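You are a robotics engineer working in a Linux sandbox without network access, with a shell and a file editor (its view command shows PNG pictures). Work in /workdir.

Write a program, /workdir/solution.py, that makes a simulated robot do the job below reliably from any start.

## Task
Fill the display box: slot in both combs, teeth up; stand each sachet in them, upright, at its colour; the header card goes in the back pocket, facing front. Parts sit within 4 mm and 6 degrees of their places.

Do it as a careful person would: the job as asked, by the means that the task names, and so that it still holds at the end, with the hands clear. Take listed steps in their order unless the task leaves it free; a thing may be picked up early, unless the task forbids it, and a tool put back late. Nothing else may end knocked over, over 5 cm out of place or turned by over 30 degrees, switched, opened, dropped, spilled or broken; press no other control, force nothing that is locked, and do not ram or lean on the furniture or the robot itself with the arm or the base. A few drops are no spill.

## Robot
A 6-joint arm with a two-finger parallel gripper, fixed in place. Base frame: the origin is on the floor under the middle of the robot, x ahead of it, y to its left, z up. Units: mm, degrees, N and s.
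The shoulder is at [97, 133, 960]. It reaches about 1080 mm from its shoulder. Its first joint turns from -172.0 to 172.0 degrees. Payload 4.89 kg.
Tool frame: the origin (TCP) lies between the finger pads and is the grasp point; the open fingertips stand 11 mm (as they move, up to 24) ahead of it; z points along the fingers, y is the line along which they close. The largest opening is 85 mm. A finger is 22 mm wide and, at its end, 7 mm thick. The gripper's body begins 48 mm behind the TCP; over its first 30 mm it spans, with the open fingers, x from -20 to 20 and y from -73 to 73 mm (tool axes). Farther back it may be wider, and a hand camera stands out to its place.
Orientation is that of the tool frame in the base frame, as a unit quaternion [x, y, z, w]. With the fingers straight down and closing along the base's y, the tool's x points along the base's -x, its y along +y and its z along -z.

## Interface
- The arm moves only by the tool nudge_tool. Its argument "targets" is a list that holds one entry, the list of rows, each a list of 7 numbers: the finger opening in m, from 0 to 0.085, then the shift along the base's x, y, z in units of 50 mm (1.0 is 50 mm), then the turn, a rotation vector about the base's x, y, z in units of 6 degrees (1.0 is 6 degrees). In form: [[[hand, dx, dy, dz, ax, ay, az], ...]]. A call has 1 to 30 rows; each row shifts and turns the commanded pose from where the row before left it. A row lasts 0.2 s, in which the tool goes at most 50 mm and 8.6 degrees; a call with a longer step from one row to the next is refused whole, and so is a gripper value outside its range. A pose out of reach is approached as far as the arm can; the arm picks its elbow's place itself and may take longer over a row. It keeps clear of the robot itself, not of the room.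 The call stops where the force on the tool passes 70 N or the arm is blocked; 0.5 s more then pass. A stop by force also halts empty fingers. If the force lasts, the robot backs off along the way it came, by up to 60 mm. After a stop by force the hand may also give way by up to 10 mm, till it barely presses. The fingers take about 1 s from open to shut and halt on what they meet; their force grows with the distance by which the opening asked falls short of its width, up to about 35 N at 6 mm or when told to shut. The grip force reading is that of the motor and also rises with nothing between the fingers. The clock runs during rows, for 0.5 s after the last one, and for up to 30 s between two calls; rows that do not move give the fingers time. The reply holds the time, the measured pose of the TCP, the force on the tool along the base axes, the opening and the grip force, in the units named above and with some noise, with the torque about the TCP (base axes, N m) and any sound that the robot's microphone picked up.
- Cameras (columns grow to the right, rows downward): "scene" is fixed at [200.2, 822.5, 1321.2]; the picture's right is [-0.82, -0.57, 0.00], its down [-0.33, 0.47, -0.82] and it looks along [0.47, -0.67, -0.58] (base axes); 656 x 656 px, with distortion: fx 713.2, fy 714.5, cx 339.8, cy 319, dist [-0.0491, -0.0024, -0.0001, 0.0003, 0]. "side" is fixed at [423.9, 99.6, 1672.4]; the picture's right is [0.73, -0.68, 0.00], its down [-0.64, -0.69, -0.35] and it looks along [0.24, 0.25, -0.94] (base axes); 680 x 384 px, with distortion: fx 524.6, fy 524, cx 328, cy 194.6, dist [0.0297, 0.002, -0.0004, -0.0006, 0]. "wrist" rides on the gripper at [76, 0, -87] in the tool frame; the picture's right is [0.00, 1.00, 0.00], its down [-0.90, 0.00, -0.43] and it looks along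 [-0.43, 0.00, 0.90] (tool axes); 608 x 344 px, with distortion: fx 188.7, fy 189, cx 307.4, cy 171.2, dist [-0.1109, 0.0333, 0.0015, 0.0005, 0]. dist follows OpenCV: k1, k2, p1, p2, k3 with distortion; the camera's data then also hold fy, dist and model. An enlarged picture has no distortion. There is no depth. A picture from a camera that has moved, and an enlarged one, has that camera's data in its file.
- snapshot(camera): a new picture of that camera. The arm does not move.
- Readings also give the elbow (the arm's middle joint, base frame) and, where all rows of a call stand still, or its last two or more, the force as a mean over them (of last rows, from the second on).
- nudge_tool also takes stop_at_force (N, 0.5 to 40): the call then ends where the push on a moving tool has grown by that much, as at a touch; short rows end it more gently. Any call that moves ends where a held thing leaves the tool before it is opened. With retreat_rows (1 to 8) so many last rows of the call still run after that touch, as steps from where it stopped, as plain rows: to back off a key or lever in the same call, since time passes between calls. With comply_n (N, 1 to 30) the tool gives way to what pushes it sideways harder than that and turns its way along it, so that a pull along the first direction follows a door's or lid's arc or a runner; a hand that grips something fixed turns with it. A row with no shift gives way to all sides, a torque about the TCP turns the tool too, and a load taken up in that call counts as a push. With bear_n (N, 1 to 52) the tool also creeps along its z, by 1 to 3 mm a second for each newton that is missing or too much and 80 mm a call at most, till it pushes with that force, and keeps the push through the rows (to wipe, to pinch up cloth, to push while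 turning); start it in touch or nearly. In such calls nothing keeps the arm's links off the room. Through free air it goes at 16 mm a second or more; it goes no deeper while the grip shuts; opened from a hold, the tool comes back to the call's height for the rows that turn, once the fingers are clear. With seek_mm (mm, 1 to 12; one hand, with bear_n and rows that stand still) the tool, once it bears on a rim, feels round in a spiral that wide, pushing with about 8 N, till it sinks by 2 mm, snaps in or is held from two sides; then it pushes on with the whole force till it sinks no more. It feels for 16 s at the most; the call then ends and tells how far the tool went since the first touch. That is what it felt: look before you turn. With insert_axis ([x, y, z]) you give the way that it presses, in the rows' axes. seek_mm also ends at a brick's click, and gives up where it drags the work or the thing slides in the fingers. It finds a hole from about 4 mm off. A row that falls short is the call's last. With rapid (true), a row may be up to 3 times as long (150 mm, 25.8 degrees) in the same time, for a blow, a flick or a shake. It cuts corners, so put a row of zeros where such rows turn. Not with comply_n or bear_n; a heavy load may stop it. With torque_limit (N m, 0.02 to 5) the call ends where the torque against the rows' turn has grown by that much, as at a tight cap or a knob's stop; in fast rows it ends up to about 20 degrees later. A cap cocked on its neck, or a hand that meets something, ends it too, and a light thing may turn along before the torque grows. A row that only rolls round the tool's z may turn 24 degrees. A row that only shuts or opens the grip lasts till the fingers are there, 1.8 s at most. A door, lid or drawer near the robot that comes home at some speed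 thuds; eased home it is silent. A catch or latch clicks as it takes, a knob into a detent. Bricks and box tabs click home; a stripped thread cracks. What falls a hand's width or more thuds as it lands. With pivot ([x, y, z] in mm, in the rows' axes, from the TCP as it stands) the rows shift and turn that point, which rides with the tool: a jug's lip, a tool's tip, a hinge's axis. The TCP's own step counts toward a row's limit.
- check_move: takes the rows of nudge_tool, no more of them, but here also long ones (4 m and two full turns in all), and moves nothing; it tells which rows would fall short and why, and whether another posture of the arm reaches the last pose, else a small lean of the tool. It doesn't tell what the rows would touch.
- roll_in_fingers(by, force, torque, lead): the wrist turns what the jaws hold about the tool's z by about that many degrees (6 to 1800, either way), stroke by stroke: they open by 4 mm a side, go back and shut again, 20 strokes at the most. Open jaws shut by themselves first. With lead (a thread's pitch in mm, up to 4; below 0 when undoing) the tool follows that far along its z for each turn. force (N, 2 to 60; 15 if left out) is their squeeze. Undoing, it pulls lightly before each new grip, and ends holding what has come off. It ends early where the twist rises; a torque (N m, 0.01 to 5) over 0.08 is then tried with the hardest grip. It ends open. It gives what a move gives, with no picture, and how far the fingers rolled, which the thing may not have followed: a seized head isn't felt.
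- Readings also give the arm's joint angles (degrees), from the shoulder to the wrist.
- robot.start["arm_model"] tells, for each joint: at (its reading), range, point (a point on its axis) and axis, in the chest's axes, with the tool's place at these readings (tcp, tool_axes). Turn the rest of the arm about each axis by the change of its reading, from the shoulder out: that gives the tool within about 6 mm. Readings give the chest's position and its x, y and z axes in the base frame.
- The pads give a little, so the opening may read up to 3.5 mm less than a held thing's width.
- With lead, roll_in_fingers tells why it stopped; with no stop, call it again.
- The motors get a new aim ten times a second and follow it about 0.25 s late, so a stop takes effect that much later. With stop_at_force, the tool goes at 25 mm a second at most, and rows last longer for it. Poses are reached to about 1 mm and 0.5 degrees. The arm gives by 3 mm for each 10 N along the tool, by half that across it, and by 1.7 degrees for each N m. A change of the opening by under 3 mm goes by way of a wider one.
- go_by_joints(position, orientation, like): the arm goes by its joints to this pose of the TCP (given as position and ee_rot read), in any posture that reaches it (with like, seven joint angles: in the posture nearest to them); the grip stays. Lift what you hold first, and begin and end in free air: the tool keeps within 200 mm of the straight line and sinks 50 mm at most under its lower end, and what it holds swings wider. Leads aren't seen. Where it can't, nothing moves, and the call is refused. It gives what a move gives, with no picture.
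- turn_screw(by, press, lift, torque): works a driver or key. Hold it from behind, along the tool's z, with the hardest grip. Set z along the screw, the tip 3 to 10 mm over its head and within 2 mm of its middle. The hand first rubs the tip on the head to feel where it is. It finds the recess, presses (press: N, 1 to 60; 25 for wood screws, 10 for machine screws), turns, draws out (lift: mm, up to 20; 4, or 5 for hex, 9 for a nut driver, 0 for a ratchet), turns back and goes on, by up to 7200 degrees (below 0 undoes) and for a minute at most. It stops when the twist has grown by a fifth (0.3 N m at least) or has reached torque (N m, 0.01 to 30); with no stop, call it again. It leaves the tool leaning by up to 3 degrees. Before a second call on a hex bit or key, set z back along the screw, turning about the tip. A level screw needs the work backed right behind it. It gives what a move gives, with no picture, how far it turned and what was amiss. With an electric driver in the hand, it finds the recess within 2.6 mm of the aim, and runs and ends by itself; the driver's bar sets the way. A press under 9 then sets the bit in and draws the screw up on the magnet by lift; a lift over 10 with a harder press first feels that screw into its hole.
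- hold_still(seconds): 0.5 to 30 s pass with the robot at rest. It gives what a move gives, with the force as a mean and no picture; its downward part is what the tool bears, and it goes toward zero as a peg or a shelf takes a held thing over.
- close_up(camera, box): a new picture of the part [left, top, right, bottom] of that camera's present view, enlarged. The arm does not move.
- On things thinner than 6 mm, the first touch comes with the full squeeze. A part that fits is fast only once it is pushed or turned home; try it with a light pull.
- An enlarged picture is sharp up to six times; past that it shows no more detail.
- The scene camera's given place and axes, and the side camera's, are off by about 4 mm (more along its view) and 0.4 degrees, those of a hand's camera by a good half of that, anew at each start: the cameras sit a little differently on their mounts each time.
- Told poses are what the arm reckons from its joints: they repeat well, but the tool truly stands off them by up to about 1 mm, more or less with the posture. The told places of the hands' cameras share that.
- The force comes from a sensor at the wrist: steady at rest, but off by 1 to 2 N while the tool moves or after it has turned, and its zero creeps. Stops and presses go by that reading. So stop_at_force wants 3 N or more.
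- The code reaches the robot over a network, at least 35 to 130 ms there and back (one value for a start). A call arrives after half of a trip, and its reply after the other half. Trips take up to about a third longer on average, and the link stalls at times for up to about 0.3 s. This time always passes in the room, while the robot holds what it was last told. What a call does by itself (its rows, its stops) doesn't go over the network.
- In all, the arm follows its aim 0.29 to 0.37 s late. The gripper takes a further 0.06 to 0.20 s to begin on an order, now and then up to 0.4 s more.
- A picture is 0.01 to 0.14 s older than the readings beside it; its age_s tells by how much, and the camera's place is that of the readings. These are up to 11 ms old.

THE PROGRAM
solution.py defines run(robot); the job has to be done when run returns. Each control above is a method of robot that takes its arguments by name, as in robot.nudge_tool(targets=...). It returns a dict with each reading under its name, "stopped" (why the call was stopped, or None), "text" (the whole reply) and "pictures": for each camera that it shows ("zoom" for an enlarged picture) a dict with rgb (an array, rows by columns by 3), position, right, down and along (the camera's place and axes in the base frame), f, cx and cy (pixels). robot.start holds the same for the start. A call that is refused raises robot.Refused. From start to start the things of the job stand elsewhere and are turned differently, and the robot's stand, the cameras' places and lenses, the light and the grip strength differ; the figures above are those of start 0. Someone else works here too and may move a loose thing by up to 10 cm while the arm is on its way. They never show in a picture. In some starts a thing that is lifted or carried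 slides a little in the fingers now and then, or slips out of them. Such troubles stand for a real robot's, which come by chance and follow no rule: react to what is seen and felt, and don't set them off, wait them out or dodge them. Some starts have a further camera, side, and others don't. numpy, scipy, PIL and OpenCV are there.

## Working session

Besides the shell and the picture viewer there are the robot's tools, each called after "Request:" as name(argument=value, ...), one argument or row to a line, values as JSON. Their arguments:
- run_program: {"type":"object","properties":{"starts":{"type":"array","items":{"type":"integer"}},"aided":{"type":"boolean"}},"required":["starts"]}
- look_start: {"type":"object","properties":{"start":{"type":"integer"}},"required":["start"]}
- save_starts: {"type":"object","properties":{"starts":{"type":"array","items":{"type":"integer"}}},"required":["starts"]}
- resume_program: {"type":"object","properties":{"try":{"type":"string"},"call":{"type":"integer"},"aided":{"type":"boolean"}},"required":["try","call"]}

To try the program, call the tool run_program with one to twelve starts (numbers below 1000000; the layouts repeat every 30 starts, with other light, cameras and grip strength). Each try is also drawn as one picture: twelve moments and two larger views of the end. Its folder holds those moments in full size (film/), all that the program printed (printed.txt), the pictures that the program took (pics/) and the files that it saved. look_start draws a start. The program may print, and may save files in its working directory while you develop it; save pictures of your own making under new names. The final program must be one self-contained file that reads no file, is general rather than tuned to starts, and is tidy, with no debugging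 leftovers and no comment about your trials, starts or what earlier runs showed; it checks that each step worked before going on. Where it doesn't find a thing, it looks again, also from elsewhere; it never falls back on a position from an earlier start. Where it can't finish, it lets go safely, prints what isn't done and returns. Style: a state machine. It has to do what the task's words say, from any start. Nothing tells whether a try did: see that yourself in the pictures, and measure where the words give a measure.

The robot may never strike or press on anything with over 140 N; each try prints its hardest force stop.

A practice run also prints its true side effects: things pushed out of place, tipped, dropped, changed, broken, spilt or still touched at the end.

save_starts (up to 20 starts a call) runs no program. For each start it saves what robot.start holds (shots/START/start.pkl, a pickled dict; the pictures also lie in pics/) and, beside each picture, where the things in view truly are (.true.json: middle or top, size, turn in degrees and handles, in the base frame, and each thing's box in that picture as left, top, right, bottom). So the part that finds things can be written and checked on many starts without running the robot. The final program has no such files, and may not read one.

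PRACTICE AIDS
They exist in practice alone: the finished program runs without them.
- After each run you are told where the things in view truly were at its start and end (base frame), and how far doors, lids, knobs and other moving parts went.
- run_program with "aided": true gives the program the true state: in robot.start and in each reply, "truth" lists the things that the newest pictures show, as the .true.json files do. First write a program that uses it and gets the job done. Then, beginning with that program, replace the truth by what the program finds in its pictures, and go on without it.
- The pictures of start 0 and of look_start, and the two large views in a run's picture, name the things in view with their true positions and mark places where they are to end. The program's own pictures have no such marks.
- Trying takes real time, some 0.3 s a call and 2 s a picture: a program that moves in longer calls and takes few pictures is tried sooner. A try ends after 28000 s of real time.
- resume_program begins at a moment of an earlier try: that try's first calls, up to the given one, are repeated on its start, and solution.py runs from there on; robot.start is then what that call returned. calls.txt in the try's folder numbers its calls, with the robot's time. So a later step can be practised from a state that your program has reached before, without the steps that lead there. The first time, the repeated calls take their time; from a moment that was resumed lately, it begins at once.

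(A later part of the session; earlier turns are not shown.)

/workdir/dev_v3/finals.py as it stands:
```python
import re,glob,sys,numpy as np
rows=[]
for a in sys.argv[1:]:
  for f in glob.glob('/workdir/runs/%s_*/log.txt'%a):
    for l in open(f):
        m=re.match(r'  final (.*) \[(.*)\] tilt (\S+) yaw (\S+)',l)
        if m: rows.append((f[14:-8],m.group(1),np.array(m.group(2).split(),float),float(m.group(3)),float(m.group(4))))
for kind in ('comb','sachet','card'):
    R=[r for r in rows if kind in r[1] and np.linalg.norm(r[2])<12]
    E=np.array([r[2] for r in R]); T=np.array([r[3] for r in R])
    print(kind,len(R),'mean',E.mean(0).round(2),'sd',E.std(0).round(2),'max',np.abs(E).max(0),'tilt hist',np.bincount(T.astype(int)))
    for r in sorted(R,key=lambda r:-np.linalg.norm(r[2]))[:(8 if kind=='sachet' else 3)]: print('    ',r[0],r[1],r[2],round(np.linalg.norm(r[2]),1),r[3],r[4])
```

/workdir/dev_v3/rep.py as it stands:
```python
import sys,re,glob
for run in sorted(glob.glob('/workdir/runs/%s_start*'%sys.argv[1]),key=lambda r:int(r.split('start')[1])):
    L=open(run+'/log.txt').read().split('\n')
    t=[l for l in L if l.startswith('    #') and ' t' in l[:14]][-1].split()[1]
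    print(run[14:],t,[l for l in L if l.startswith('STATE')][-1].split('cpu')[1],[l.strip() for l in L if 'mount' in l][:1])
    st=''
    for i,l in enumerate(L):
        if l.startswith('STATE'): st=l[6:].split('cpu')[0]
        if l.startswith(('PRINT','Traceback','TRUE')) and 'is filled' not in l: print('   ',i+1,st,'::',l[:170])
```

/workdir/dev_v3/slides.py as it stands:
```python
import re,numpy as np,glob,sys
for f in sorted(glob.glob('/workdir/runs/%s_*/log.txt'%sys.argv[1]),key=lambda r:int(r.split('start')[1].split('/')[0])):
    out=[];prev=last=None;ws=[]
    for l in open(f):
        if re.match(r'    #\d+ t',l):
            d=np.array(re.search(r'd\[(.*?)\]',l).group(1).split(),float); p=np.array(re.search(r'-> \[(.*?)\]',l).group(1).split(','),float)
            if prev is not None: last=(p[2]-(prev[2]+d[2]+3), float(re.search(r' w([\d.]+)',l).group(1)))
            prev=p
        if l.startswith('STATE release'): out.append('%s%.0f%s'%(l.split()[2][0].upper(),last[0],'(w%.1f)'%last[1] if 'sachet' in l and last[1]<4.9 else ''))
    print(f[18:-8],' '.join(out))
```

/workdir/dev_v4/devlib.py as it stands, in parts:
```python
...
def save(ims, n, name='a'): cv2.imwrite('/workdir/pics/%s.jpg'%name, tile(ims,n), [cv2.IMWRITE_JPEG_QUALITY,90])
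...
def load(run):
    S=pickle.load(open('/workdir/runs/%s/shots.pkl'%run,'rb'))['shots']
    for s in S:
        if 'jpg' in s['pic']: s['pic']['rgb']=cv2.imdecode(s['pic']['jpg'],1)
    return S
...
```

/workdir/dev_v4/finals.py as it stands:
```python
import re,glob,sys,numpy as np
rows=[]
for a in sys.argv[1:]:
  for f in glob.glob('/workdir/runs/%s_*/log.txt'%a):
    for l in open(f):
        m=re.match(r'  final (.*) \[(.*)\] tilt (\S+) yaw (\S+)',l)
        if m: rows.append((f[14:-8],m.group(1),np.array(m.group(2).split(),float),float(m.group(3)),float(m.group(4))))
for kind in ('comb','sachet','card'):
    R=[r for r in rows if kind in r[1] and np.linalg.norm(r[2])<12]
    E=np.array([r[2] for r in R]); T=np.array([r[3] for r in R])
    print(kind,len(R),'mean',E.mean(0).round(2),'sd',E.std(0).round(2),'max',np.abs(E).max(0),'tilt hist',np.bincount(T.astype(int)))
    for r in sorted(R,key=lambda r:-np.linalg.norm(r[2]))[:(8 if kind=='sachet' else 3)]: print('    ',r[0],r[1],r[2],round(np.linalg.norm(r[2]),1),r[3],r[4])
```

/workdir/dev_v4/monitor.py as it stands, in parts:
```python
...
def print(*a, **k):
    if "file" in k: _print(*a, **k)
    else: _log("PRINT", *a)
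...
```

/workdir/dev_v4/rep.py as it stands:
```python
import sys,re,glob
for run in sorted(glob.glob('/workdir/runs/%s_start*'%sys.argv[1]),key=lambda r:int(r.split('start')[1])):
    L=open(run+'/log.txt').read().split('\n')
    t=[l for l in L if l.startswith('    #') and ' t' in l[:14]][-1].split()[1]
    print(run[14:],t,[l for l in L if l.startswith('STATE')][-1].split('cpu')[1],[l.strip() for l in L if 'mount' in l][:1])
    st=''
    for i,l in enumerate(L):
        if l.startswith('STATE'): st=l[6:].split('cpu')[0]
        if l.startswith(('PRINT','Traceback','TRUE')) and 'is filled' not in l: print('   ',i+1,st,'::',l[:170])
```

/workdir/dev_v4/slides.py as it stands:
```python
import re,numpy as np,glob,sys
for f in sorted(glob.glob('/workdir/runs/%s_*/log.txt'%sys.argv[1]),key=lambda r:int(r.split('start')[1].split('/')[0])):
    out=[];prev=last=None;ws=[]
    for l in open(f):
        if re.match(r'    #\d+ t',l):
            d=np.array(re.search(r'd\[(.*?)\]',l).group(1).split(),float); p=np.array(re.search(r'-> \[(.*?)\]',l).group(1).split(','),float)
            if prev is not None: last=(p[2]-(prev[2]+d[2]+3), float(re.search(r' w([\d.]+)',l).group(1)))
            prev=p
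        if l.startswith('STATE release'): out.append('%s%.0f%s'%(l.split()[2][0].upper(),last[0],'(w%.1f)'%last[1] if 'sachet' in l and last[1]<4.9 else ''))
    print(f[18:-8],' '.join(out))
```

Request:
run_program(
  starts=[68,75,66,67,76,77,79,80,81,82,83,84],
  aided=true,
)

```text
start 68: the program ran to its end; ended at 463 s after 270 calls; force stops 0; side effects: none; picture: runs/018_start68/film.png
truly, at the start (base frame, mm): display box middle [758.0, 377.0, 748.0], turned -26.0 degrees; card comb middle [628.0, 252.0, 745.0], turned -38.0 degrees; card comb middle [650.0, 280.0, 745.0], turned -38.0 degrees; mint sachet middle [836.0, 229.0, 764.0], turned 51.0 degrees; mint sachet middle [523.0, 494.0, 764.0], turned 44.0 degrees; mint sachet middle [908.0, 170.0, 764.0], turned 51.0 degrees; chamomile sachet middle [566.0, 450.0, 764.0], turned 44.0 degrees; chamomile sachet middle [884.0, 189.0, 764.0], turned 51.0 degrees; chamomile sachet middle [502.0, 517.0, 764.0], turned 44.0 degrees; hibiscus sachet middle [860.0, 209.0, 764.0], turned 51.0 degrees; hibiscus sachet middle [545.0, 472.0, 764.0], turned 44.0 degrees; hibiscus sachet middle [588.0, 427.0, 764.0], turned 44.0 degrees; header card middle [592.0, 592.0, 791.0], turned -42.0 degrees; comb rack middle [639.0, 266.0, 728.0], turned 52.0 degrees; sachet rack middle [545.0, 472.0, 734.0], turned -46.0 degrees; sachet rack middle [872.0, 199.0, 734.0], turned -39.0 degrees
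truly, at the end (base frame, mm): display box middle [752.0, 380.0, 748.0], turned -25.0 degrees; card comb middle [763.0, 404.0, 745.0], turned -25.0 degrees; card comb middle [737.0, 350.0, 745.0], turned -25.0 degrees; mint sachet middle [711.0, 396.0, 776.0], turned 65.0 degrees; mint sachet middle [691.0, 405.0, 776.0], turned 65.0 degrees; mint sachet middle [672.0, 415.0, 776.0], turned 65.0 degrees; chamomile sachet middle [750.0, 378.0, 776.0], turned 64.0 degrees; chamomile sachet middle [730.0, 386.0, 776.0], turned 65.0 degrees; chamomile sachet middle [769.0, 368.0, 776.0], turned 65.0 degrees; hibiscus sachet middle [829.0, 339.0, 776.0], turned 65.0 degrees; hibiscus sachet middle [808.0, 350.0, 776.0], turned 65.0 degrees; hibiscus sachet middle [788.0, 358.0, 776.0], turned 65.0 degrees; header card middle [778.0, 437.0, 791.0], turned -26.0 degrees; sachet rack middle [872.0, 199.0, 734.0], turned -39.0 degrees; comb rack middle [640.0, 267.0, 728.0], turned 52.0 degrees; crimping iron plug middle [1064.0, 350.0, 764.0], turned -135.0 degrees

start 75: the program ran to its end; ended at 532 s after 314 calls; force stops 0; side effects: none; picture: runs/018_start75/film.png
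truly, at the start (base frame, mm): display box middle [835.0, 384.0, 748.0], turned -38.0 degrees; card comb middle [727.0, 245.0, 745.0], turned -39.0 degrees; card comb middle [750.0, 273.0, 745.0], turned -39.0 degrees; mint sachet middle [861.0, 171.0, 764.0], turned 48.0 degrees; mint sachet middle [592.0, 491.0, 764.0], turned 75.0 degrees; mint sachet middle [930.0, 109.0, 764.0], turned 48.0 degrees; chamomile sachet middle [652.0, 475.0, 764.0], turned 75.0 degrees; chamomile sachet middle [907.0, 130.0, 764.0], turned 48.0 degrees; chamomile sachet middle [562.0, 499.0, 764.0], turned 75.0 degrees; hibiscus sachet middle [884.0, 150.0, 764.0], turned 48.0 degrees; hibiscus sachet middle [622.0, 483.0, 764.0], turned 75.0 degrees; hibiscus sachet middle [682.0, 467.0, 764.0], turned 75.0 degrees; header card middle [706.0, 582.0, 791.0], turned -53.0 degrees
truly, at the end (base frame, mm): display box middle [830.0, 388.0, 748.0], turned -38.0 degrees; card comb middle [809.0, 361.0, 745.0], turned -38.0 degrees; card comb middle [846.0, 409.0, 745.0], turned -38.0 degrees; mint sachet middle [794.0, 411.0, 776.0], turned 52.0 degrees; mint sachet middle [777.0, 425.0, 776.0], turned 52.0 degrees; mint sachet middle [759.0, 439.0, 776.0], turned 52.0 degrees; chamomile sachet middle [828.0, 386.0, 776.0], turned 52.0 degrees; chamomile sachet middle [845.0, 372.0, 776.0], turned 52.0 degrees; chamomile sachet middle [811.0, 399.0, 776.0], turned 52.0 degrees; hibiscus sachet middle [897.0, 332.0, 776.0], turned 52.0 degrees; hibiscus sachet middle [877.0, 344.0, 776.0], turned 52.0 degrees; hibiscus sachet middle [862.0, 358.0, 776.0], turned 52.0 degrees; header card middle [868.0, 437.0, 791.0], turned -38.0 degrees; comb rack middle [738.0, 259.0, 728.0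], turned 51.0 degrees; sachet rack middle [896.0, 140.0, 734.0], turned -42.0 degrees; crimping iron plug middle [1135.0, 350.0, 764.0], turned -135.0 degrees

start 66: the program ran to its end; ended at 670 s after 398 calls; force stops 0; side effects: none; picture: runs/018_start66/film.png
truly, at the start (base frame, mm): display box middle [799.0, 418.0, 748.0], turned -45.0 degrees; card comb middle [722.0, 297.0, 745.0], turned -41.0 degrees; card comb middle [746.0, 324.0, 745.0], turned -41.0 degrees; mint sachet middle [870.0, 247.0, 764.0], turned 40.0 degrees; mint sachet middle [531.0, 489.0, 764.0], turned 50.0 degrees; mint sachet middle [929.0, 176.0, 764.0], turned 40.0 degrees; chamomile sachet middle [578.0, 449.0, 764.0], turned 50.0 degrees; chamomile sachet middle [910.0, 200.0, 764.0], turned 40.0 degrees; chamomile sachet middle [507.0, 509.0, 764.0], turned 50.0 degrees; hibiscus sachet middle [890.0, 223.0, 764.0], turned 40.0 degrees; hibiscus sachet middle [554.0, 469.0, 764.0], turned 50.0 degrees; hibiscus sachet middle [602.0, 429.0, 764.0], turned 50.0 degrees; header card middle [652.0, 557.0, 791.0], turned -36.0 degrees; comb rack middle [734.0, 311.0, 728.0], turned 49.0 degrees
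truly, at the end (base frame, mm): display box middle [795.0, 422.0, 748.0], turned -44.0 degrees; card comb middle [812.0, 441.0, 745.0], turned -44.0 degrees; card comb middle [770.0, 398.0, 745.0], turned -45.0 degrees; mint sachet middle [730.0, 480.0, 776.0], turned 46.0 degrees; mint sachet middle [744.0, 464.0, 776.0], turned 46.0 degrees; mint sachet middle [841.0, 309.0, 758.0], turned 46.0 degrees; chamomile sachet middle [791.0, 420.0, 776.0], turned 46.0 degrees; chamomile sachet middle [806.0, 405.0, 776.0], turned 46.0 degrees; chamomile sachet middle [776.0, 435.0, 776.0], turned 46.0 degrees; hibiscus sachet middle [822.0, 390.0, 776.0], turned 46.0 degrees; hibiscus sachet middle [852.0, 359.0, 776.0], turned 46.0 degrees; hibiscus sachet middle [837.0, 374.0, 776.0], turned 46.0 degrees; header card middle [836.0, 465.0, 791.0], turned -45.0 degrees; comb rack middle [734.0, 311.0, 728.0], turned 49.0 degrees; sachet rack middle [900.0, 212.0, 734.0], turned -50.0 degrees; crimping iron plug middle [1099.0, 386.0, 764.0], turned -135.0 degrees
truly, parts that move: crimping iron jaw turns from 16 (shut) to 0 (open) degrees: 16 at the start, 16 to 16 on the way, 16 at the end

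start 67: the program ran to its end; ended at 471 s after 281 calls; force stops 0; side effects: none; picture: runs/018_start67/film.png
truly, at the start (base frame, mm): display box middle [725.0, 357.0, 748.0], turned -47.0 degrees; card comb middle [605.0, 261.0, 745.0], turned -50.0 degrees; card comb middle [633.0, 284.0, 745.0], turned -50.0 degrees; mint sachet middle [762.0, 155.0, 764.0], turned 60.0 degrees; mint sachet middle [474.0, 478.0, 764.0], turned 48.0 degrees; mint sachet middle [842.0, 108.0, 764.0], turned 60.0 degrees; chamomile sachet middle [519.0, 436.0, 764.0], turned 48.0 degrees; chamomile sachet middle [815.0, 124.0, 764.0], turned 60.0 degrees; chamomile sachet middle [451.0, 499.0, 764.0], turned 48.0 degrees; hibiscus sachet middle [789.0, 139.0, 764.0], turned 60.0 degrees; hibiscus sachet middle [497.0, 457.0, 764.0], turned 48.0 degrees; hibiscus sachet middle [542.0, 415.0, 764.0], turned 48.0 degrees; header card middle [581.0, 504.0, 791.0], turned -45.0 degrees; sachet rack middle [497.0, 457.0, 734.0], turned -42.0 degrees; card rack middle [580.0, 502.0, 733.0], turned 45.0 degrees; comb rack middle [619.0, 272.0, 728.0], turned 40.0 degrees
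truly, at the end (base frame, mm): display box middle [722.0, 361.0, 748.0], turned -46.0 degrees; card comb middle [741.0, 379.0, 745.0], turned -46.0 degrees; card comb middle [697.0, 337.0, 745.0], turned -46.0 degrees; mint sachet middle [660.0, 420.0, 776.0], turned 43.0 degrees; mint sachet middle [689.0, 390.0, 776.0], turned 44.0 degrees; mint sachet middle [674.0, 405.0, 776.0], turned 43.0 degrees; chamomile sachet middle [734.0, 343.0, 776.0], turned 43.0 degrees; chamomile sachet middle [704.0, 374.0, 776.0], turned 43.0 degrees; chamomile sachet middle [719.0, 358.0, 776.0], turned 44.0 degrees; hibiscus sachet middle [763.0, 312.0, 776.0], turned 44.0 degrees; hibiscus sachet middle [778.0, 296.0, 776.0], turned 43.0 degrees; hibiscus sachet middle [748.0, 327.0, 776.0], turned 43.0 degrees; header card middle [767.0, 405.0, 791.0], turned -47.0 degrees; comb rack middle [619.0, 272.0, 728.0], turned 39.0 degrees; sachet rack middle [803.0, 131.0, 734.0], turned -31.0 degrees; crimping iron plug middle [1029.0, 315.0, 764.0], turned -135.0 degrees
truly, parts that move: crimping iron jaw turns from 16 (shut) to 0 (open) degrees: 16 at the start, 16 to 16 on the way, 16 at the end

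start 76: the program ran to its end; ended at 465 s after 272 calls; force stops 0; side effects: none; picture: runs/018_start76/film.png
truly, at the start (base frame, mm): display box middle [782.0, 460.0, 748.0], turned 148.0 degrees; card comb middle [670.0, 349.0, 745.0], turned -42.0 degrees; card comb middle [694.0, 375.0, 745.0], turned -42.0 degrees; mint sachet middle [857.0, 314.0, 764.0], turned 35.0 degrees; mint sachet middle [493.0, 595.0, 764.0], turned 48.0 degrees; mint sachet middle [910.0, 238.0, 764.0], turned 35.0 degrees; chamomile sachet middle [539.0, 553.0, 764.0], turned 48.0 degrees; chamomile sachet middle [892.0, 263.0, 764.0], turned 35.0 degrees; chamomile sachet middle [470.0, 615.0, 764.0], turned 48.0 degrees; hibiscus sachet middle [874.0, 289.0, 764.0], turned 35.0 degrees; hibiscus sachet middle [516.0, 574.0, 764.0], turned 48.0 degrees; hibiscus sachet middle [562.0, 532.0, 764.0], turned 48.0 degrees; header card middle [627.0, 606.0, 791.0], turned -40.0 degrees; comb rack middle [682.0, 362.0, 728.0], turned 48.0 degrees; sachet rack middle [516.0, 574.0, 734.0], turned -42.0 degrees; card rack middle [626.0, 605.0, 733.0], turned 50.0 degrees
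truly, at the end (base frame, mm): display box middle [777.0, 462.0, 748.0], turned 147.0 degrees; card comb middle [796.0, 491.0, 745.0], turned -33.0 degrees; card comb middle [763.0, 440.0, 745.0], turned -33.0 degrees; mint sachet middle [816.0, 442.0, 776.0], turned 57.0 degrees; mint sachet middle [851.0, 420.0, 776.0], turned 57.0 degrees; mint sachet middle [834.0, 430.0, 776.0], turned 57.0 degrees; chamomile sachet middle [780.0, 465.0, 776.0], turned 57.0 degrees; chamomile sachet middle [762.0, 477.0, 776.0], turned 57.0 degrees; chamomile sachet middle [798.0, 454.0, 776.0], turned 57.0 degrees; hibiscus sachet middle [707.0, 512.0, 776.0], turned 57.0 degrees; hibiscus sachet middle [725.0, 500.0, 776.0], turned 57.0 degrees; hibiscus sachet middle [743.0, 489.0, 776.0], turned 57.0 degrees; header card middle [743.0, 411.0, 791.0], turned 148.0 degrees; sachet rack middle [883.0, 276.0, 734.0], turned -55.0 degrees; comb rack middle [682.0, 362.0, 728.0], turned 48.0 degrees; crimping iron plug middle [1064.0, 421.0, 764.0], turned -135.0 degrees
truly, parts that move: crimping iron jaw turns from 16 (shut) to 0 (open) degrees: 16 at the start, 16 to 16 on the way, 16 at the end

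start 77: the program ran to its end; ended at 461 s after 276 calls; force stops 0; side effects: none; picture: runs/018_start77/film.png
truly, at the start (base frame, mm): display box middle [693.0, 382.0, 748.0], turned -45.0 degrees; card comb middle [581.0, 284.0, 745.0], turned -54.0 degrees; card comb middle [611.0, 305.0, 745.0], turned -54.0 degrees; mint sachet middle [771.0, 235.0, 764.0], turned 61.0 degrees; mint sachet middle [468.0, 497.0, 764.0], turned 65.0 degrees; mint sachet middle [852.0, 190.0, 764.0], turned 61.0 degrees; chamomile sachet middle [524.0, 470.0, 764.0], turned 65.0 degrees; chamomile sachet middle [825.0, 205.0, 764.0], turned 61.0 degrees; chamomile sachet middle [440.0, 510.0, 764.0], turned 65.0 degrees; hibiscus sachet middle [798.0, 220.0, 764.0], turned 61.0 degrees; hibiscus sachet middle [496.0, 484.0, 764.0], turned 65.0 degrees; hibiscus sachet middle [552.0, 457.0, 764.0], turned 65.0 degrees; header card middle [557.0, 594.0, 791.0], turned -51.0 degrees; sachet rack middle [496.0, 484.0, 734.0], turned -25.0 degrees; card rack middle [556.0, 593.0, 733.0], turned 39.0 degrees; comb rack middle [596.0, 295.0, 728.0], turned 36.0 degrees
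truly, at the end (base frame, mm): display box middle [690.0, 386.0, 748.0], turned -45.0 degrees; card comb middle [666.0, 362.0, 745.0], turned -45.0 degrees; card comb middle [708.0, 405.0, 745.0], turned -45.0 degrees; mint sachet middle [626.0, 443.0, 776.0], turned 45.0 degrees; mint sachet middle [641.0, 429.0, 776.0], turned 45.0 degrees; mint sachet middle [656.0, 414.0, 776.0], turned 45.0 degrees; chamomile sachet middle [687.0, 384.0, 776.0], turned 45.0 degrees; chamomile sachet middle [702.0, 369.0, 776.0], turned 45.0 degrees; chamomile sachet middle [671.0, 399.0, 776.0], turned 45.0 degrees; hibiscus sachet middle [748.0, 323.0, 776.0], turned 45.0 degrees; hibiscus sachet middle [733.0, 339.0, 776.0], turned 45.0 degrees; hibiscus sachet middle [717.0, 353.0, 776.0], turned 45.0 degrees; header card middle [732.0, 430.0, 791.0], turned -45.0 degrees; sachet rack middle [811.0, 212.0, 734.0], turned -29.0 degrees; comb rack middle [596.0, 294.0, 728.0], turned 35.0 degrees; crimping iron plug middle [993.0, 350.0, 764.0], turned -135.0 degrees
truly, parts that move: crimping iron jaw turns from 16 (shut) to 0 (open) degrees: 16 at the start, 16 to 16 on the way, 16 at the end

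start 79: the program ran to its end; ended at 473 s after 282 calls; force stops 0; side effects: none; picture: runs/018_start79/film.png
truly, at the start (base frame, mm): display box middle [748.0, 440.0, 748.0], turned -40.0 degrees; card comb middle [584.0, 370.0, 745.0], turned -44.0 degrees; card comb middle [609.0, 396.0, 745.0], turned -44.0 degrees; mint sachet middle [874.0, 341.0, 764.0], turned 19.0 degrees; mint sachet middle [530.0, 620.0, 764.0], turned 28.0 degrees; mint sachet middle [904.0, 253.0, 764.0], turned 19.0 degrees; chamomile sachet middle [560.0, 565.0, 764.0], turned 28.0 degrees; chamomile sachet middle [894.0, 282.0, 764.0], turned 19.0 degrees; chamomile sachet middle [516.0, 647.0, 764.0], turned 28.0 degrees; hibiscus sachet middle [884.0, 311.0, 764.0], turned 19.0 degrees; hibiscus sachet middle [545.0, 593.0, 764.0], turned 28.0 degrees; hibiscus sachet middle [574.0, 538.0, 764.0], turned 28.0 degrees; header card middle [651.0, 648.0, 791.0], turned -40.0 degrees
truly, at the end (base frame, mm): display box middle [745.0, 445.0, 748.0], turned -40.0 degrees; card comb middle [762.0, 465.0, 745.0], turned -40.0 degrees; card comb middle [723.0, 419.0, 745.0], turned -40.0 degrees; mint sachet middle [693.0, 484.0, 776.0], turned 50.0 degrees; mint sachet middle [709.0, 470.0, 776.0], turned 50.0 degrees; mint sachet middle [676.0, 497.0, 776.0], turned 50.0 degrees; chamomile sachet middle [759.0, 428.0, 776.0], turned 50.0 degrees; chamomile sachet middle [742.0, 442.0, 776.0], turned 50.0 degrees; chamomile sachet middle [725.0, 456.0, 776.0], turned 50.0 degrees; hibiscus sachet middle [791.0, 401.0, 776.0], turned 50.0 degrees; hibiscus sachet middle [808.0, 387.0, 776.0], turned 50.0 degrees; hibiscus sachet middle [775.0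, 414.0, 776.0], turned 50.0 degrees; header card middle [784.0, 493.0, 791.0], turned -40.0 degrees; comb rack middle [597.0, 383.0, 728.0], turned 46.0 degrees; crimping iron cord middle [843.0, 645.0, 729.0]; sachet rack middle [889.0, 296.0, 734.0], turned -71.0 degrees

start 80: the program ran to its end; ended at 470 s after 272 calls; force stops 0; side effects: none; picture: runs/018_start80/film.png
truly, at the start (base frame, mm): display box middle [862.0, 338.0, 748.0], turned -46.0 degrees; card comb middle [758.0, 236.0, 745.0], turned -40.0 degrees; card comb middle [781.0, 263.0, 745.0], turned -40.0 degrees; mint sachet middle [883.0, 154.0, 764.0], turned 54.0 degrees; mint sachet middle [612.0, 433.0, 764.0], turned 61.0 degrees; mint sachet middle [958.0, 100.0, 764.0], turned 54.0 degrees; chamomile sachet middle [666.0, 403.0, 764.0], turned 61.0 degrees; chamomile sachet middle [933.0, 118.0, 764.0], turned 54.0 degrees; chamomile sachet middle [585.0, 448.0, 764.0], turned 61.0 degrees; hibiscus sachet middle [908.0, 136.0, 764.0], turned 54.0 degrees; hibiscus sachet middle [639.0, 418.0, 764.0], turned 61.0 degrees; hibiscus sachet middle [693.0, 388.0, 764.0], turned 61.0 degrees; header card middle [691.0, 552.0, 791.0], turned -36.0 degrees
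truly, at the end (base frame, mm): display box middle [859.0, 342.0, 748.0], turned -46.0 degrees; card comb middle [834.0, 318.0, 745.0], turned -46.0 degrees; card comb middle [878.0, 360.0, 745.0], turned -46.0 degrees; mint sachet middle [811.0, 386.0, 776.0], turned 44.0 degrees; mint sachet middle [826.0, 370.0, 776.0], turned 44.0 degrees; mint sachet middle [796.0, 401.0, 776.0], turned 44.0 degrees; chamomile sachet middle [871.0, 324.0, 776.0], turned 44.0 degrees; chamomile sachet middle [856.0, 339.0, 776.0], turned 44.0 degrees; chamomile sachet middle [840.0, 354.0, 776.0], turned 44.0 degrees; hibiscus sachet middle [916.0, 278.0, 776.0], turned 44.0 degrees; hibiscus sachet middle [900.0, 292.0, 776.0], turned 44.0 degrees; hibiscus sachet middle [886.0, 309.0, 776.0], turned 44.0 degrees; header card middle [901.0, 384.0, 791.0], turned -46.0 degrees; comb rack middle [769.0, 249.0, 728.0], turned 50.0 degrees; sachet rack middle [921.0, 126.0, 734.0], turned -36.0 degrees; crimping iron plug middle [1170.0, 315.0, 764.0], turned -135.0 degrees

start 81: the program ran to its end; ended at 478 s after 274 calls; force stops 0; side effects: none; picture: runs/018_start81/film.png
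truly, at the start (base frame, mm): display box middle [841.0, 364.0, 748.0], turned -47.0 degrees; card comb middle [691.0, 299.0, 745.0], turned -56.0 degrees; card comb middle [720.0, 319.0, 745.0], turned -56.0 degrees; mint sachet middle [865.0, 177.0, 764.0], turned 57.0 degrees; mint sachet middle [603.0, 545.0, 764.0], turned 30.0 degrees; mint sachet middle [943.0, 126.0, 764.0], turned 57.0 degrees; chamomile sachet middle [633.0, 491.0, 764.0], turned 30.0 degrees; chamomile sachet middle [917.0, 143.0, 764.0], turned 57.0 degrees; chamomile sachet middle [587.0, 572.0, 764.0], turned 30.0 degrees; hibiscus sachet middle [891.0, 160.0, 764.0], turned 57.0 degrees; hibiscus sachet middle [618.0, 518.0, 764.0], turned 30.0 degrees; hibiscus sachet middle [649.0, 465.0, 764.0], turned 30.0 degrees; header card middle [743.0, 549.0, 791.0], turned -35.0 degrees; sachet rack middle [618.0, 518.0, 734.0], turned -60.0 degrees; comb rack middle [705.0, 309.0, 728.0], turned 34.0 degrees
truly, at the end (base frame, mm): display box middle [839.0, 368.0, 748.0], turned -47.0 degrees; card comb middle [859.0, 386.0, 745.0], turned -47.0 degrees; card comb middle [814.0, 345.0, 745.0], turned -47.0 degrees; mint sachet middle [793.0, 414.0, 776.0], turned 42.0 degrees; mint sachet middle [808.0, 397.0, 776.0], turned 43.0 degrees; mint sachet middle [778.0, 429.0, 776.0], turned 42.0 degrees; chamomile sachet middle [851.0, 350.0, 776.0], turned 42.0 degrees; chamomile sachet middle [822.0, 382.0, 776.0], turned 42.0 degrees; chamomile sachet middle [836.0, 366.0, 776.0], turned 42.0 degrees; hibiscus sachet middle [895.0, 303.0, 776.0], turned 42.0 degrees; hibiscus sachet middle [879.0, 318.0, 776.0], turned 42.0 degrees; hibiscus sachet middle [865.0, 334.0, 776.0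], turned 42.0 degrees; header card middle [884.0, 410.0, 791.0], turned -48.0 degrees; sachet rack middle [905.0, 151.0, 734.0], turned -34.0 degrees; comb rack middle [706.0, 309.0, 728.0], turned 34.0 degrees; crimping iron plug middle [1135.0, 350.0, 764.0], turned -135.0 degrees
truly, parts that move: crimping iron jaw turns from 16 (shut) to 0 (open) degrees: 16 at the start, 16 to 16 on the way, 16 at the end

start 82: the program ran to its end; ended at 498 s after 279 calls; force stops 0; side effects: none; picture: runs/018_start82/film.png
truly, at the start (base frame, mm): display box middle [829.0, 400.0, 748.0], turned -45.0 degrees; card comb middle [712.0, 287.0, 745.0], turned -62.0 degrees; card comb middle [744.0, 304.0, 745.0], turned -62.0 degrees; mint sachet middle [913.0, 244.0, 764.0], turned 64.0 degrees; mint sachet middle [571.0, 468.0, 764.0], turned 34.0 degrees; mint sachet middle [997.0, 202.0, 764.0], turned 64.0 degrees; chamomile sachet middle [606.0, 417.0, 764.0], turned 34.0 degrees; chamomile sachet middle [969.0, 216.0, 764.0], turned 64.0 degrees; chamomile sachet middle [554.0, 494.0, 764.0], turned 34.0 degrees; hibiscus sachet middle [941.0, 230.0, 764.0], turned 64.0 degrees; hibiscus sachet middle [589.0, 443.0, 764.0], turned 34.0 degrees; hibiscus sachet middle [624.0, 391.0, 764.0], turned 34.0 degrees; header card middle [679.0, 554.0, 791.0], turned -38.0 degrees; sachet rack middle [589.0, 443.0, 734.0], turned -56.0 degrees; comb rack middle [728.0, 295.0, 728.0], turned 28.0 degrees; card rack middle [678.0, 552.0, 733.0], turned 52.0 degrees
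truly, at the end (base frame, mm): display box middle [825.0, 404.0, 748.0], turned -45.0 degrees; card comb middle [844.0, 422.0, 745.0], turned -45.0 degrees; card comb middle [801.0, 380.0, 745.0], turned -45.0 degrees; mint sachet middle [777.0, 447.0, 776.0], turned 44.0 degrees; mint sachet middle [762.0, 463.0, 776.0], turned 45.0 degrees; mint sachet middle [791.0, 431.0, 776.0], turned 45.0 degrees; chamomile sachet middle [821.0, 402.0, 776.0], turned 44.0 degrees; chamomile sachet middle [838.0, 385.0, 776.0], turned 45.0 degrees; chamomile sachet middle [807.0, 416.0, 776.0], turned 45.0 degrees; hibiscus sachet middle [882.0, 340.0, 776.0], turned 44.0 degrees; hibiscus sachet middle [867.0, 355.0, 776.0], turned 44.0 degrees; hibiscus sachet middle [852.0, 370.0, 776.0], turned 44.0 degrees; header card middle [869.0, 448.0, 791.0], turned -46.0 degrees; sachet rack middle [955.0, 223.0, 734.0], turned -27.0 degrees; comb rack middle [728.0, 295.0, 728.0], turned 28.0 degrees; crimping iron cord middle [914.0, 575.0, 729.0]
truly, parts that move: crimping iron jaw turns from 16 (shut) to 0 (open) degrees: 16 at the start, 16 to 16 on the way, 16 at the end

start 83: the program ran to its end; ended at 473 s after 270 calls; force stops 0; side effects: none; picture: runs/018_start83/film.png
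truly, at the start (base frame, mm): display box middle [820.0, 322.0, 748.0], turned -48.0 degrees; card comb middle [674.0, 259.0, 745.0], turned -40.0 degrees; card comb middle [698.0, 287.0, 745.0], turned -40.0 degrees; mint sachet middle [886.0, 188.0, 764.0], turned 48.0 degrees; mint sachet middle [524.0, 465.0, 764.0], turned 40.0 degrees; mint sachet middle [956.0, 126.0, 764.0], turned 48.0 degrees; chamomile sachet middle [564.0, 418.0, 764.0], turned 40.0 degrees; chamomile sachet middle [933.0, 146.0, 764.0], turned 48.0 degrees; chamomile sachet middle [504.0, 489.0, 764.0], turned 40.0 degrees; hibiscus sachet middle [909.0, 167.0, 764.0], turned 48.0 degrees; hibiscus sachet middle [544.0, 442.0, 764.0], turned 40.0 degrees; hibiscus sachet middle [584.0, 394.0, 764.0], turned 40.0 degrees; header card middle [649.0, 528.0, 791.0], turned -26.0 degrees; comb rack middle [686.0, 273.0, 728.0], turned 50.0 degrees
truly, at the end (base frame, mm): display box middle [817.0, 327.0, 748.0], turned -48.0 degrees; card comb middle [792.0, 304.0, 745.0], turned -48.0 degrees; card comb middle [836.0, 344.0, 745.0], turned -48.0 degrees; mint sachet middle [770.0, 373.0, 776.0], turned 42.0 degrees; mint sachet middle [756.0, 389.0, 776.0], turned 42.0 degrees; mint sachet middle [785.0, 357.0, 776.0], turned 42.0 degrees; chamomile sachet middle [828.0, 309.0, 776.0], turned 42.0 degrees; chamomile sachet middle [799.0, 341.0, 776.0], turned 42.0 degrees; chamomile sachet middle [815.0, 326.0, 776.0], turned 42.0 degrees; hibiscus sachet middle [872.0, 261.0, 776.0], turned 42.0 degrees; hibiscus sachet middle [858.0, 277.0, 776.0], turned 42.0 degrees; hibiscus sachet middle [843.0, 293.0, 776.0], turned 42.0 degrees; header card middle [863.0, 369.0, 791.0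], turned -48.0 degrees; sachet rack middle [925.0, 153.0, 734.0], turned -42.0 degrees; comb rack middle [686.0, 273.0, 728.0], turned 50.0 degrees; crimping iron plug middle [1099.0, 315.0, 764.0], turned -135.0 degrees

start 84: the program ran to its end; ended at 509 s after 286 calls; force stops 0; side effects: none; picture: runs/018_start84/film.png
truly, at the start (base frame, mm): display box middle [790.0, 412.0, 748.0], turned -45.0 degrees; card comb middle [688.0, 322.0, 745.0], turned -43.0 degrees; card comb middle [712.0, 348.0, 745.0], turned -43.0 degrees; mint sachet middle [837.0, 226.0, 764.0], turned 14.0 degrees; mint sachet middle [568.0, 567.0, 764.0], turned 25.0 degrees; mint sachet middle [859.0, 135.0, 764.0], turned 14.0 degrees; chamomile sachet middle [594.0, 511.0, 764.0], turned 25.0 degrees; chamomile sachet middle [852.0, 166.0, 764.0], turned 14.0 degrees; chamomile sachet middle [555.0, 595.0, 764.0], turned 25.0 degrees; hibiscus sachet middle [844.0, 196.0, 764.0], turned 14.0 degrees; hibiscus sachet middle [581.0, 539.0, 764.0], turned 25.0 degrees; hibiscus sachet middle [607.0, 483.0, 764.0], turned 25.0 degrees; header card middle [676.0, 616.0, 791.0], turned -38.0 degrees
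truly, at the end (base frame, mm): display box middle [784.0, 417.0, 748.0], turned -45.0 degrees; card comb middle [803.0, 436.0, 745.0], turned -45.0 degrees; card comb middle [760.0, 393.0, 745.0], turned -44.0 degrees; mint sachet middle [750.0, 445.0, 776.0], turned 45.0 degrees; mint sachet middle [736.0, 461.0, 776.0], turned 45.0 degrees; mint sachet middle [720.0, 476.0, 776.0], turned 45.0 degrees; chamomile sachet middle [796.0, 400.0, 776.0], turned 45.0 degrees; chamomile sachet middle [781.0, 415.0, 776.0], turned 45.0 degrees; chamomile sachet middle [766.0, 430.0, 776.0], turned 45.0 degrees; hibiscus sachet middle [842.0, 354.0, 776.0], turned 45.0 degrees; hibiscus sachet middle [827.0, 370.0, 776.0], turned 45.0 degrees; hibiscus sachet middle [812.0, 384.0, 776.0], turned 45.0 degrees; header card middle [827.0, 460.0, 791.0], turned -45.0 degrees; comb rack middle [700.0, 335.0, 728.0], turned 47.0 degrees; sachet rack middle [848.0, 181.0, 734.0], turned -76.0 degrees; crimping iron plug middle [1099.0, 386.0, 764.0], turned -135.0 degrees
truly, parts that move: crimping iron jaw turns from 16 (shut) to 0 (open) degrees: 16 at the start, 16 to 16 on the way, 16 at the end
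```

```bash
cd /workdir/dev && python3 rep.py 018 | cut -c1-170 | uniq -f2 -c; python3 finals.py 018 | grep -v "^  "; python3 slides.py 018
```

```text
      1 018_start66 t668  73 ['mount [-0.53, 0.51, 4.08, 0.31, 0.1, 0.03]']
      1     209 carry green sachet | green sachet in slot 1  :: PRINT carry: stopped in row 11: the held thing left the tool; the commanded pose is now the measured one
      3     365 approach green sachet | green sachet in slot 3  :: PRINT approach: no grip on the green sachet reaches its place
      1     973 report header card | header card  :: PRINT Not done: green sachet in slot 3
      1     988 report header card | header card  :: TRUE BAD [23.1  3. ] ['green sachet in slot 3 [-1.2 23.1  0. ] 0/0']
      1 018_start67 t470  37 ['mount [-1.09, 1.34, -3.68, 0.04, -0.05, 0.17]']
      1     746 report header card | header card  :: TRUE ok [1.6 1.4] []
      1 018_start68 t461  33 ['mount [0.8, 0.55, -2.58, 0.38, 0.17, -0.09]']
      1     691 report header card | header card  :: TRUE ok [2.6 4. ] []
      1 018_start75 t531  47 ['mount [-1.64, -0.67, 2.4, 0.02, -0.06, 0.27]']
      1     404 lift yellow sachet | yellow sachet in slot 5  :: PRINT lift: the yellow sachet is not between the fingers
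      2     637 insert red sachet | red sachet in slot 8  :: PRINT the red sachet caught on the way in
      1     814 report header card | header card  :: TRUE ok [2. 4.] []
      1 018_start76 t463  34 ['mount [-0.12, 2.9, 3.0, -0.21, 0.2, 0.21]']
      1     706 report header card | header card  :: TRUE ok [1.3 4. ] []
      1 018_start77 t459  31 ['mount [-0.6, 1.89, 0.84, -0.1, 0.16, -0.02]']
      1     707 report header card | header card  :: TRUE ok [1.7 0. ] []
      1 018_start79 t472  32 ['mount [0.54, -0.81, 1.78, 0.12, 0.03, -0.05]']
      1     736 report header card | header card  :: TRUE ok [1.1 1. ] []
      1 018_start80 t468  38 ['mount [-2.42, 0.6, -1.72, -0.6, 0.12, 0.03]']
      1     706 report header card | header card  :: TRUE ok [2.4 2. ] []
      1 018_start81 t476  35 ['mount [0.84, 1.02, 3.13, 0.02, 0.19, 0.37]']
      1     712 report header card | header card  :: TRUE ok [1.9 1. ] []
      1 018_start82 t496  37 ['mount [1.33, 4.42, -3.04, 0.02, 0.08, 0.14]']
      1     726 report header card | header card  :: TRUE ok [1.4 4.1] []
      1 018_start83 t471  33 ['mount [-1.21, 2.21, -1.88, 0.08, -0.14, 0.16]']
      1     691 report header card | header card  :: TRUE ok [1.9 1. ] []
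      1 018_start84 t507  42 ['mount [0.59, 1.91, 3.63, 0.26, -0.04, 0.04]']
      1     129 insert comb | back comb  :: PRINT insert: the comb is not between the fingers
      1     752 report header card | header card  :: TRUE ok [1.5 1. ] []
comb 24 mean [-0.11  0.02  0.  ] sd [0.46 0.45 0.  ] max [1.3 0.9 0. ] tilt hist [24]
sachet 107 mean [0.09 0.46 0.  ] sd [0.73 0.66 0.  ] max [1.9 1.7 0. ] tilt hist [101   0   0   2   4]
card 12 mean [-0.38 -0.07 -0.5 ] sd [0.54 1.1  0.  ] max [1.4 2.1 0.5] tilt hist [4 7 1]
start66 C1 C1 G1 G7 Y2 Y1 Y-0 R0 R1 R6 H-0
start67 C1 C1 G-0 G-0 G0 Y0 Y-0 Y-0 R1 R-1 R1 H-1
start68 C0 C0 G0 G1 G-1 Y6 Y0 Y0 R0 R-1 R-0 H-0
start75 C1 C1 G-1 G-0 G0 Y0 Y0 Y0 R-0 R8 R1 H0
start76 C1 C1 G2 G1 G0 Y0 Y1 Y0 R0 R0 R-0 H-0
start77 C0 C1 G1 G-0 G-1 Y0 Y0 Y0 R1 R1 R0 H-1
start79 C0 C0 G0 G1 G1 Y0 Y1 Y-0 R0 R1 R-0 H-1
start80 C1 C2 G1 G2 G-0 Y1 Y2 Y2 R2 R2 R3 H-2
start81 C1 C1 G0 G-0 G-0 Y1 Y-1 Y-0 R-0 R-1 R1 H-0
start82 C2 C1 G0 G1 G0 Y1 Y0 Y-0 R-0 R0 R-1 H-1
start83 C1 C1 G0 G-0 G0 Y-1 Y-0 Y1 R-0 R-0 R-1 H-0
start84 C1 G-0 G1 G-0 Y1 Y0 Y2 R1 R1 R-2 H6
```

```bash
cd /workdir && rm -rf dev_v4 && cp -r dev dev_v4 && cd runs && sed -n 196,210p 018_start66/log.txt | grep -v miss | cut -c1-160; echo; sed -n 112,130p 018_start84/log.txt | grep -v miss| cut -c1-160; echo; sed -n 612,660p 018_start75/log.txt | grep -v miss| cut -c1-150; cd ../dev; cat > t29.py <<'E'
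from devlib import *
ims=[]
for run,ks in (('018_start66',(26,30,32)),('017_start68',(31,35,36))):
    S=load(run)
    for k in ks:
        ims.append((255*(S[k]['pic']['rgb'][...,::-1]/255)**0.7).astype(np.uint8))
    print([t for t in S[ks[1]]['truth'] if t['name'].endswith(('sachet','rack')) and (t['tilt']>8 or 'rack' in t['name'])])
save(ims,3)
E
python3 t29.py
```

```text
STATE grasp green sachet | green sachet in slot 1 cpu 20
    #71 t118 n4 d[ 28.  -34.3 -18.3] -> [917.5, 166.8, 842.9] F[1.8, -4.9, -3.6] T[0.65, 0.21, 0.03] w22.0 q7 -39 
    #72 t120 n5 d[ -0.    0.1 -41.9] -> [917.4, 166.7, 801.4] F[0.1, 0.1, 0.0] T[-0.01, 0.01, -0.02] w22.0 q7 -39 
    #73 t122 n3 d[0. 0. 0.] -> [917.4, 166.7, 801.4] F[0.1, -0.2, -0.1] T[0.03, 0.0, -0.02] w5.2 q7 -39 
STATE lift green sachet | green sachet in slot 1 cpu 20
    #74 t124 n4 d[ 0.  0. 30.] -> [917.3, 166.6, 831.2] F[-0.6, -0.3, -0.4] T[0.03, -0.1, 0.0] w5.2 q7 -39 
    #75 t125 n3 d[-0.   0.2 69.9] -> [917.4, 167.3, 900.7] F[-0.3, -0.5, -0.4] T[0.05, -0.06, 0.0] w5.2 q7 -39 
STATE carry green sachet | green sachet in slot 1 cpu 20
    #76 t128 n11 d[-195.   299.4   15.5] -> [739.2, 440.1, 915.9] F[-0.5, -1.0, 0.3] T[0.13, -0.06, -0.01] w0.0 q7 -21 heard: thud | stopped in row 11: the held
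PRINT carry: stopped in row 11: the held thing left the tool; the commanded pose is now the measured one
STATE recover green sachet | green sachet in slot 1 cpu 20

  fit display box v1 agree 1.00 colour 0.99 moved [ 0.5  0.2 -0.  -0.  -0.   0.1] err [0.  0.4 1.1] yaw 0.4 tilt 0/0.0
STATE insert comb | back comb cpu 18
    #33 t68 n3 d[ -0.7   1.2 -12.9] -> [807.4, 431.3, 831.4] F[-0.2, 0.1, 0.4] T[-0.02, -0.03, 0.0] w3.9 q7 66 
    #34 shot 15 f 228
  fit display box v1 agree 0.98 colour 0.87 moved [-0.2 -0.2  0.  -0.   0.  -0. ] err [-0.1  0.2  1.1] yaw 0.4 tilt 0/0.0
    #35 t69 n1 d[-0.3  0.  -0.1] -> [807.4, 431.3, 831.5] F[-0.2, 0.4, 0.3] T[-0.05, -0.04, 0.0] w3.9 q7 66 
    #36 t73 n19 d[ -0.1   0.1 -22.1] -> [807.6, 431.3, 808.5] F[0.5, -0.4, 0.2] T[0.06, 0.08, 0.0] w3.9 q7 67 
    #37 t76 n7 d[-0.6  0.6 -7. ] -> [806.8, 431.7, 801.0] F[-0.1, -0.3, -0.4] T[0.04, -0.03, -0.01] w3.9 q7 66 
    #38 t77 n3 d[-0.   0.1 -2.8] -> [806.5, 432.0, 798.6] F[-0.2, -0.3, 0.1] T[0.05, -0.03, 0.01] w3.9 q7 66 
    #39 shot 16 f 193
  fit comb v1 agree 0.70 colour 0.72 moved [-0.1 -0.1 11.1  0.  -0.2  0.1] err [-0.3 -0.5  1.1] yaw 0.4 tilt 0/0.1
    #40 t79 n12 d[  0.    0.  -33.9] -> [806.6, 432.0, 790.4] F[-0.1, 0.3, 0.2] T[-0.01, -0.01, -0.01] w0.0 q7 66 stopped in row 5: the force on the tool change
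PRINT insert: the comb is not between the fingers
STATE recover comb | back comb cpu 18

  fit red sachet v1 agree 0.91 colour 0.97 moved [ 1.  -1.6  0.2 -1.3  0.  -0.9] err [-0.5  1.1  0.3] yaw 0.6 tilt 0/0.2
STATE grasp red sachet | red sachet in slot 8 cpu 40
    #238 t402 n4 d[ 45.  -10.6 -19. ] -> [619.0, 467.5, 844.4] F[0.0, 1.0, 0.3] T[-0.16, 0.0, 0.05] w22.1 q7 -46 
    #239 t405 n5 d[ -0.1  -0.  -42. ] -> [618.8, 467.5, 802.6] F[0.4, -1.2, -0.7] T[0.19, 0.06, 0.0] w22.1 q7 -46 
    #240 t407 n3 d[0. 0. 0.] -> [618.6, 467.4, 802.5] F[-0.1, -0.8, -0.6] T[0.11, -0.09, -0.02] w5.2 q7 -45 
STATE lift red sachet | red sachet in slot 8 cpu 40
    #241 t408 n4 d[ 0.  0. 30.] -> [618.6, 467.5, 832.5] F[0.1, -1.2, -1.2] T[0.19, 0.0, -0.01] w5.2 q7 -46 
    #242 t410 n3 d[ 0.  -0.1 69.9] -> [618.6, 467.5, 902.8] F[0.0, -0.7, -0.7] T[0.09, 0.01, -0.02] w5.2 q7 -45 
STATE carry red sachet | red sachet in slot 8 cpu 40
    #243 t412 n10 d[ 252.1 -135.4   13.6] -> [870.7, 331.9, 915.5] F[0.1, -0.8, -0.9] T[0.15, 0.0, -0.04] w5.2 q7 -38 
    #244 shot 69 f 458
  fit display box v1 agree 0.87 colour 0.69 moved [-0.1 -0.1 -0.   0.   0.  -0. ] err [ 0.2 -0.3  0.4] yaw -0.2 tilt 0/0.0
STATE insert red sachet | red sachet in slot 8 cpu 40
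    #245 t416 n7 d[ -0.1   0.  -55.9] -> [870.8, 332.0, 860.2] F[0.1, -0.4, 0.0] T[0.07, 0.02, 0.01] w5.2 q7 -38 
    #246 shot 70 f 388
  fit display box v1 agree 0.91 colour 0.81 moved [ 0.1 -0.1 -0.  -0.   0.  -0. ] err [ 0.3 -0.4  0.4] yaw -0.2 tilt 0/0.0
    #247 t417 n1 d[-0.1 -0.1 -0.1] -> [870.8, 332.0, 860.3] F[-0.1, -0.1, -0.1] T[0.04, -0.02, 0.0] w5.2 q7 -38 
    #248 t421 n22 d[ -0.   -0.  -26.1] -> [870.6, 331.9, 844.8] F[0.6, -0.1, 1.3] T[-0.02, 0.07, 0.01] w5.2 q7 -38 stopped in row 17: the force on the
PRINT the red sachet caught on the way in
    #249 t422 n2 d[ 0.1 -0.  15.2] -> [870.7, 332.0, 860.1] F[-0.4, 0.5, -1.1] T[-0.09, -0.05, -0.02] w5.2 q7 -38 
STATE insert red sachet | red sachet in slot 8 cpu 41
    #250 t423 n2 d[-0. -0. -0.] -> [870.7, 332.0, 859.9] F[0.0, -0.1, 0.1] T[0.01, 0.01, 0.0] w5.2 q7 -38 
    #251 shot 71 f 388
  fit display box v1 agree 0.95 colour 0.82 moved [ 0.1 -0.   0.  -0.   0.   0. ] err [ 0.3 -0.4  0.4] yaw -0.2 tilt 0/0.0
    #252 t424 n1 d[ 0.  -0.1  0. ] -> [870.7, 332.0, 860.0] F[0.2, -0.3, -0.1] T[0.03, 0.03, 0.01] w5.2 q7 -38 
    #253 t428 n22 d[ -0.  -0. -26.] -> [870.6, 331.7, 844.8] F[0.6, -0.6, 1.2] T[0.08, 0.07, 0.02] w5.2 q7 -38 stopped in row 16: the force on the too
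PRINT the red sachet caught on the way in
    #254 t429 n2 d[ 0.1  0.1 15.2] -> [870.5, 331.8, 859.5] F[0.6, -0.3, 0.3] T[0.04, 0.1, 0.0] w5.2 q7 -38 
STATE insert red sachet | red sachet in slot 8 cpu 41
    #255 t430 n2 d[0.  0.  0.1] -> [870.5, 331.8, 859.4] F[0.6, -0.2, 0.3] T[0.01, 0.1, 0.0] w5.2 q7 -39 
    #256 shot 72 f 388
  fit display box v1 agree 0.96 colour 0.80 moved [-0.1 -0.1 -0.1  0.   0.   0. ] err [-0.4  0.3  0.3] yaw -0.2 tilt 0/0.0
    #257 t431 n1 d[1.2 1.6 0.1] -> [871.8, 333.7, 859.6] F[-0.6, 0.0, 0.3] T[-0.02, -0.08, 0.02] w5.2 q7 -39 
    #258 t436 n22 d[  0.   -0.1 -25.9] -> [871.9, 333.3, 834.0] F[-0.1, 0.7, 0.3] T[-0.06, -0.01, 0.01] w5.2 q7 -39 
    #259 t438 n8 d[ -0.   0. -23.] -> [872.1, 333.2, 822.4] F[0.7, -0.8, 1.2] T[0.19, 0.0, -0.02] w5.2 q7 -39 stopped in row 7: the force on the tool 
[{'name': 'mint sachet', 'centre': [842.0, 307.0, 759.0], 'size': [115.0, 5.0, 80.0], 'yaw': 45.0, 'tilt': 15, 'foot_top_z': [720.0, 798.0]}, {'name': 'card rack', 'centre': [651.0, 556.0, 733.0], 'size': [26.0, 120.0, 26.0], 'yaw': 54.0, 'tilt': 0, 'foot_top_z': [720.0, 746.0]}, {'name': 'sachet rack', 'centre': [554.0, 469.0, 734.0], 'size': [150.0, 80.0, 28.0], 'yaw': -40.0, 'tilt': 0, 'foot_top_z': [720.0, 748.0]}]
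[{'name': 'mint sachet', 'centre': [780.0, 223.0, 745.0], 'size': [115.0, 5.0, 80.0], 'yaw': 21.0, 'tilt': 91, 'foot_top_z': [718.0, 771.0]}, {'name': 'comb rack', 'centre': [639.0, 266.0, 728.0], 'size': [62.0, 150.0, 16.0], 'yaw': 52.0, 'tilt': 0, 'foot_top_z': [720.0, 736.0]}, {'name': 'sachet rack', 'centre': [545.0, 472.0, 734.0], 'size': [150.0, 80.0, 28.0], 'yaw': -46.0, 'tilt': 0, 'foot_top_z': [720.0, 748.0]}, {'name': 'sachet rack', 'centre': [872.0, 199.0, 734.0], 'size': [119.0, 80.0, 28.0], 'yaw': -39.0, 'tilt': 0, 'foot_top_z': [720.0, 748.0]}]
```

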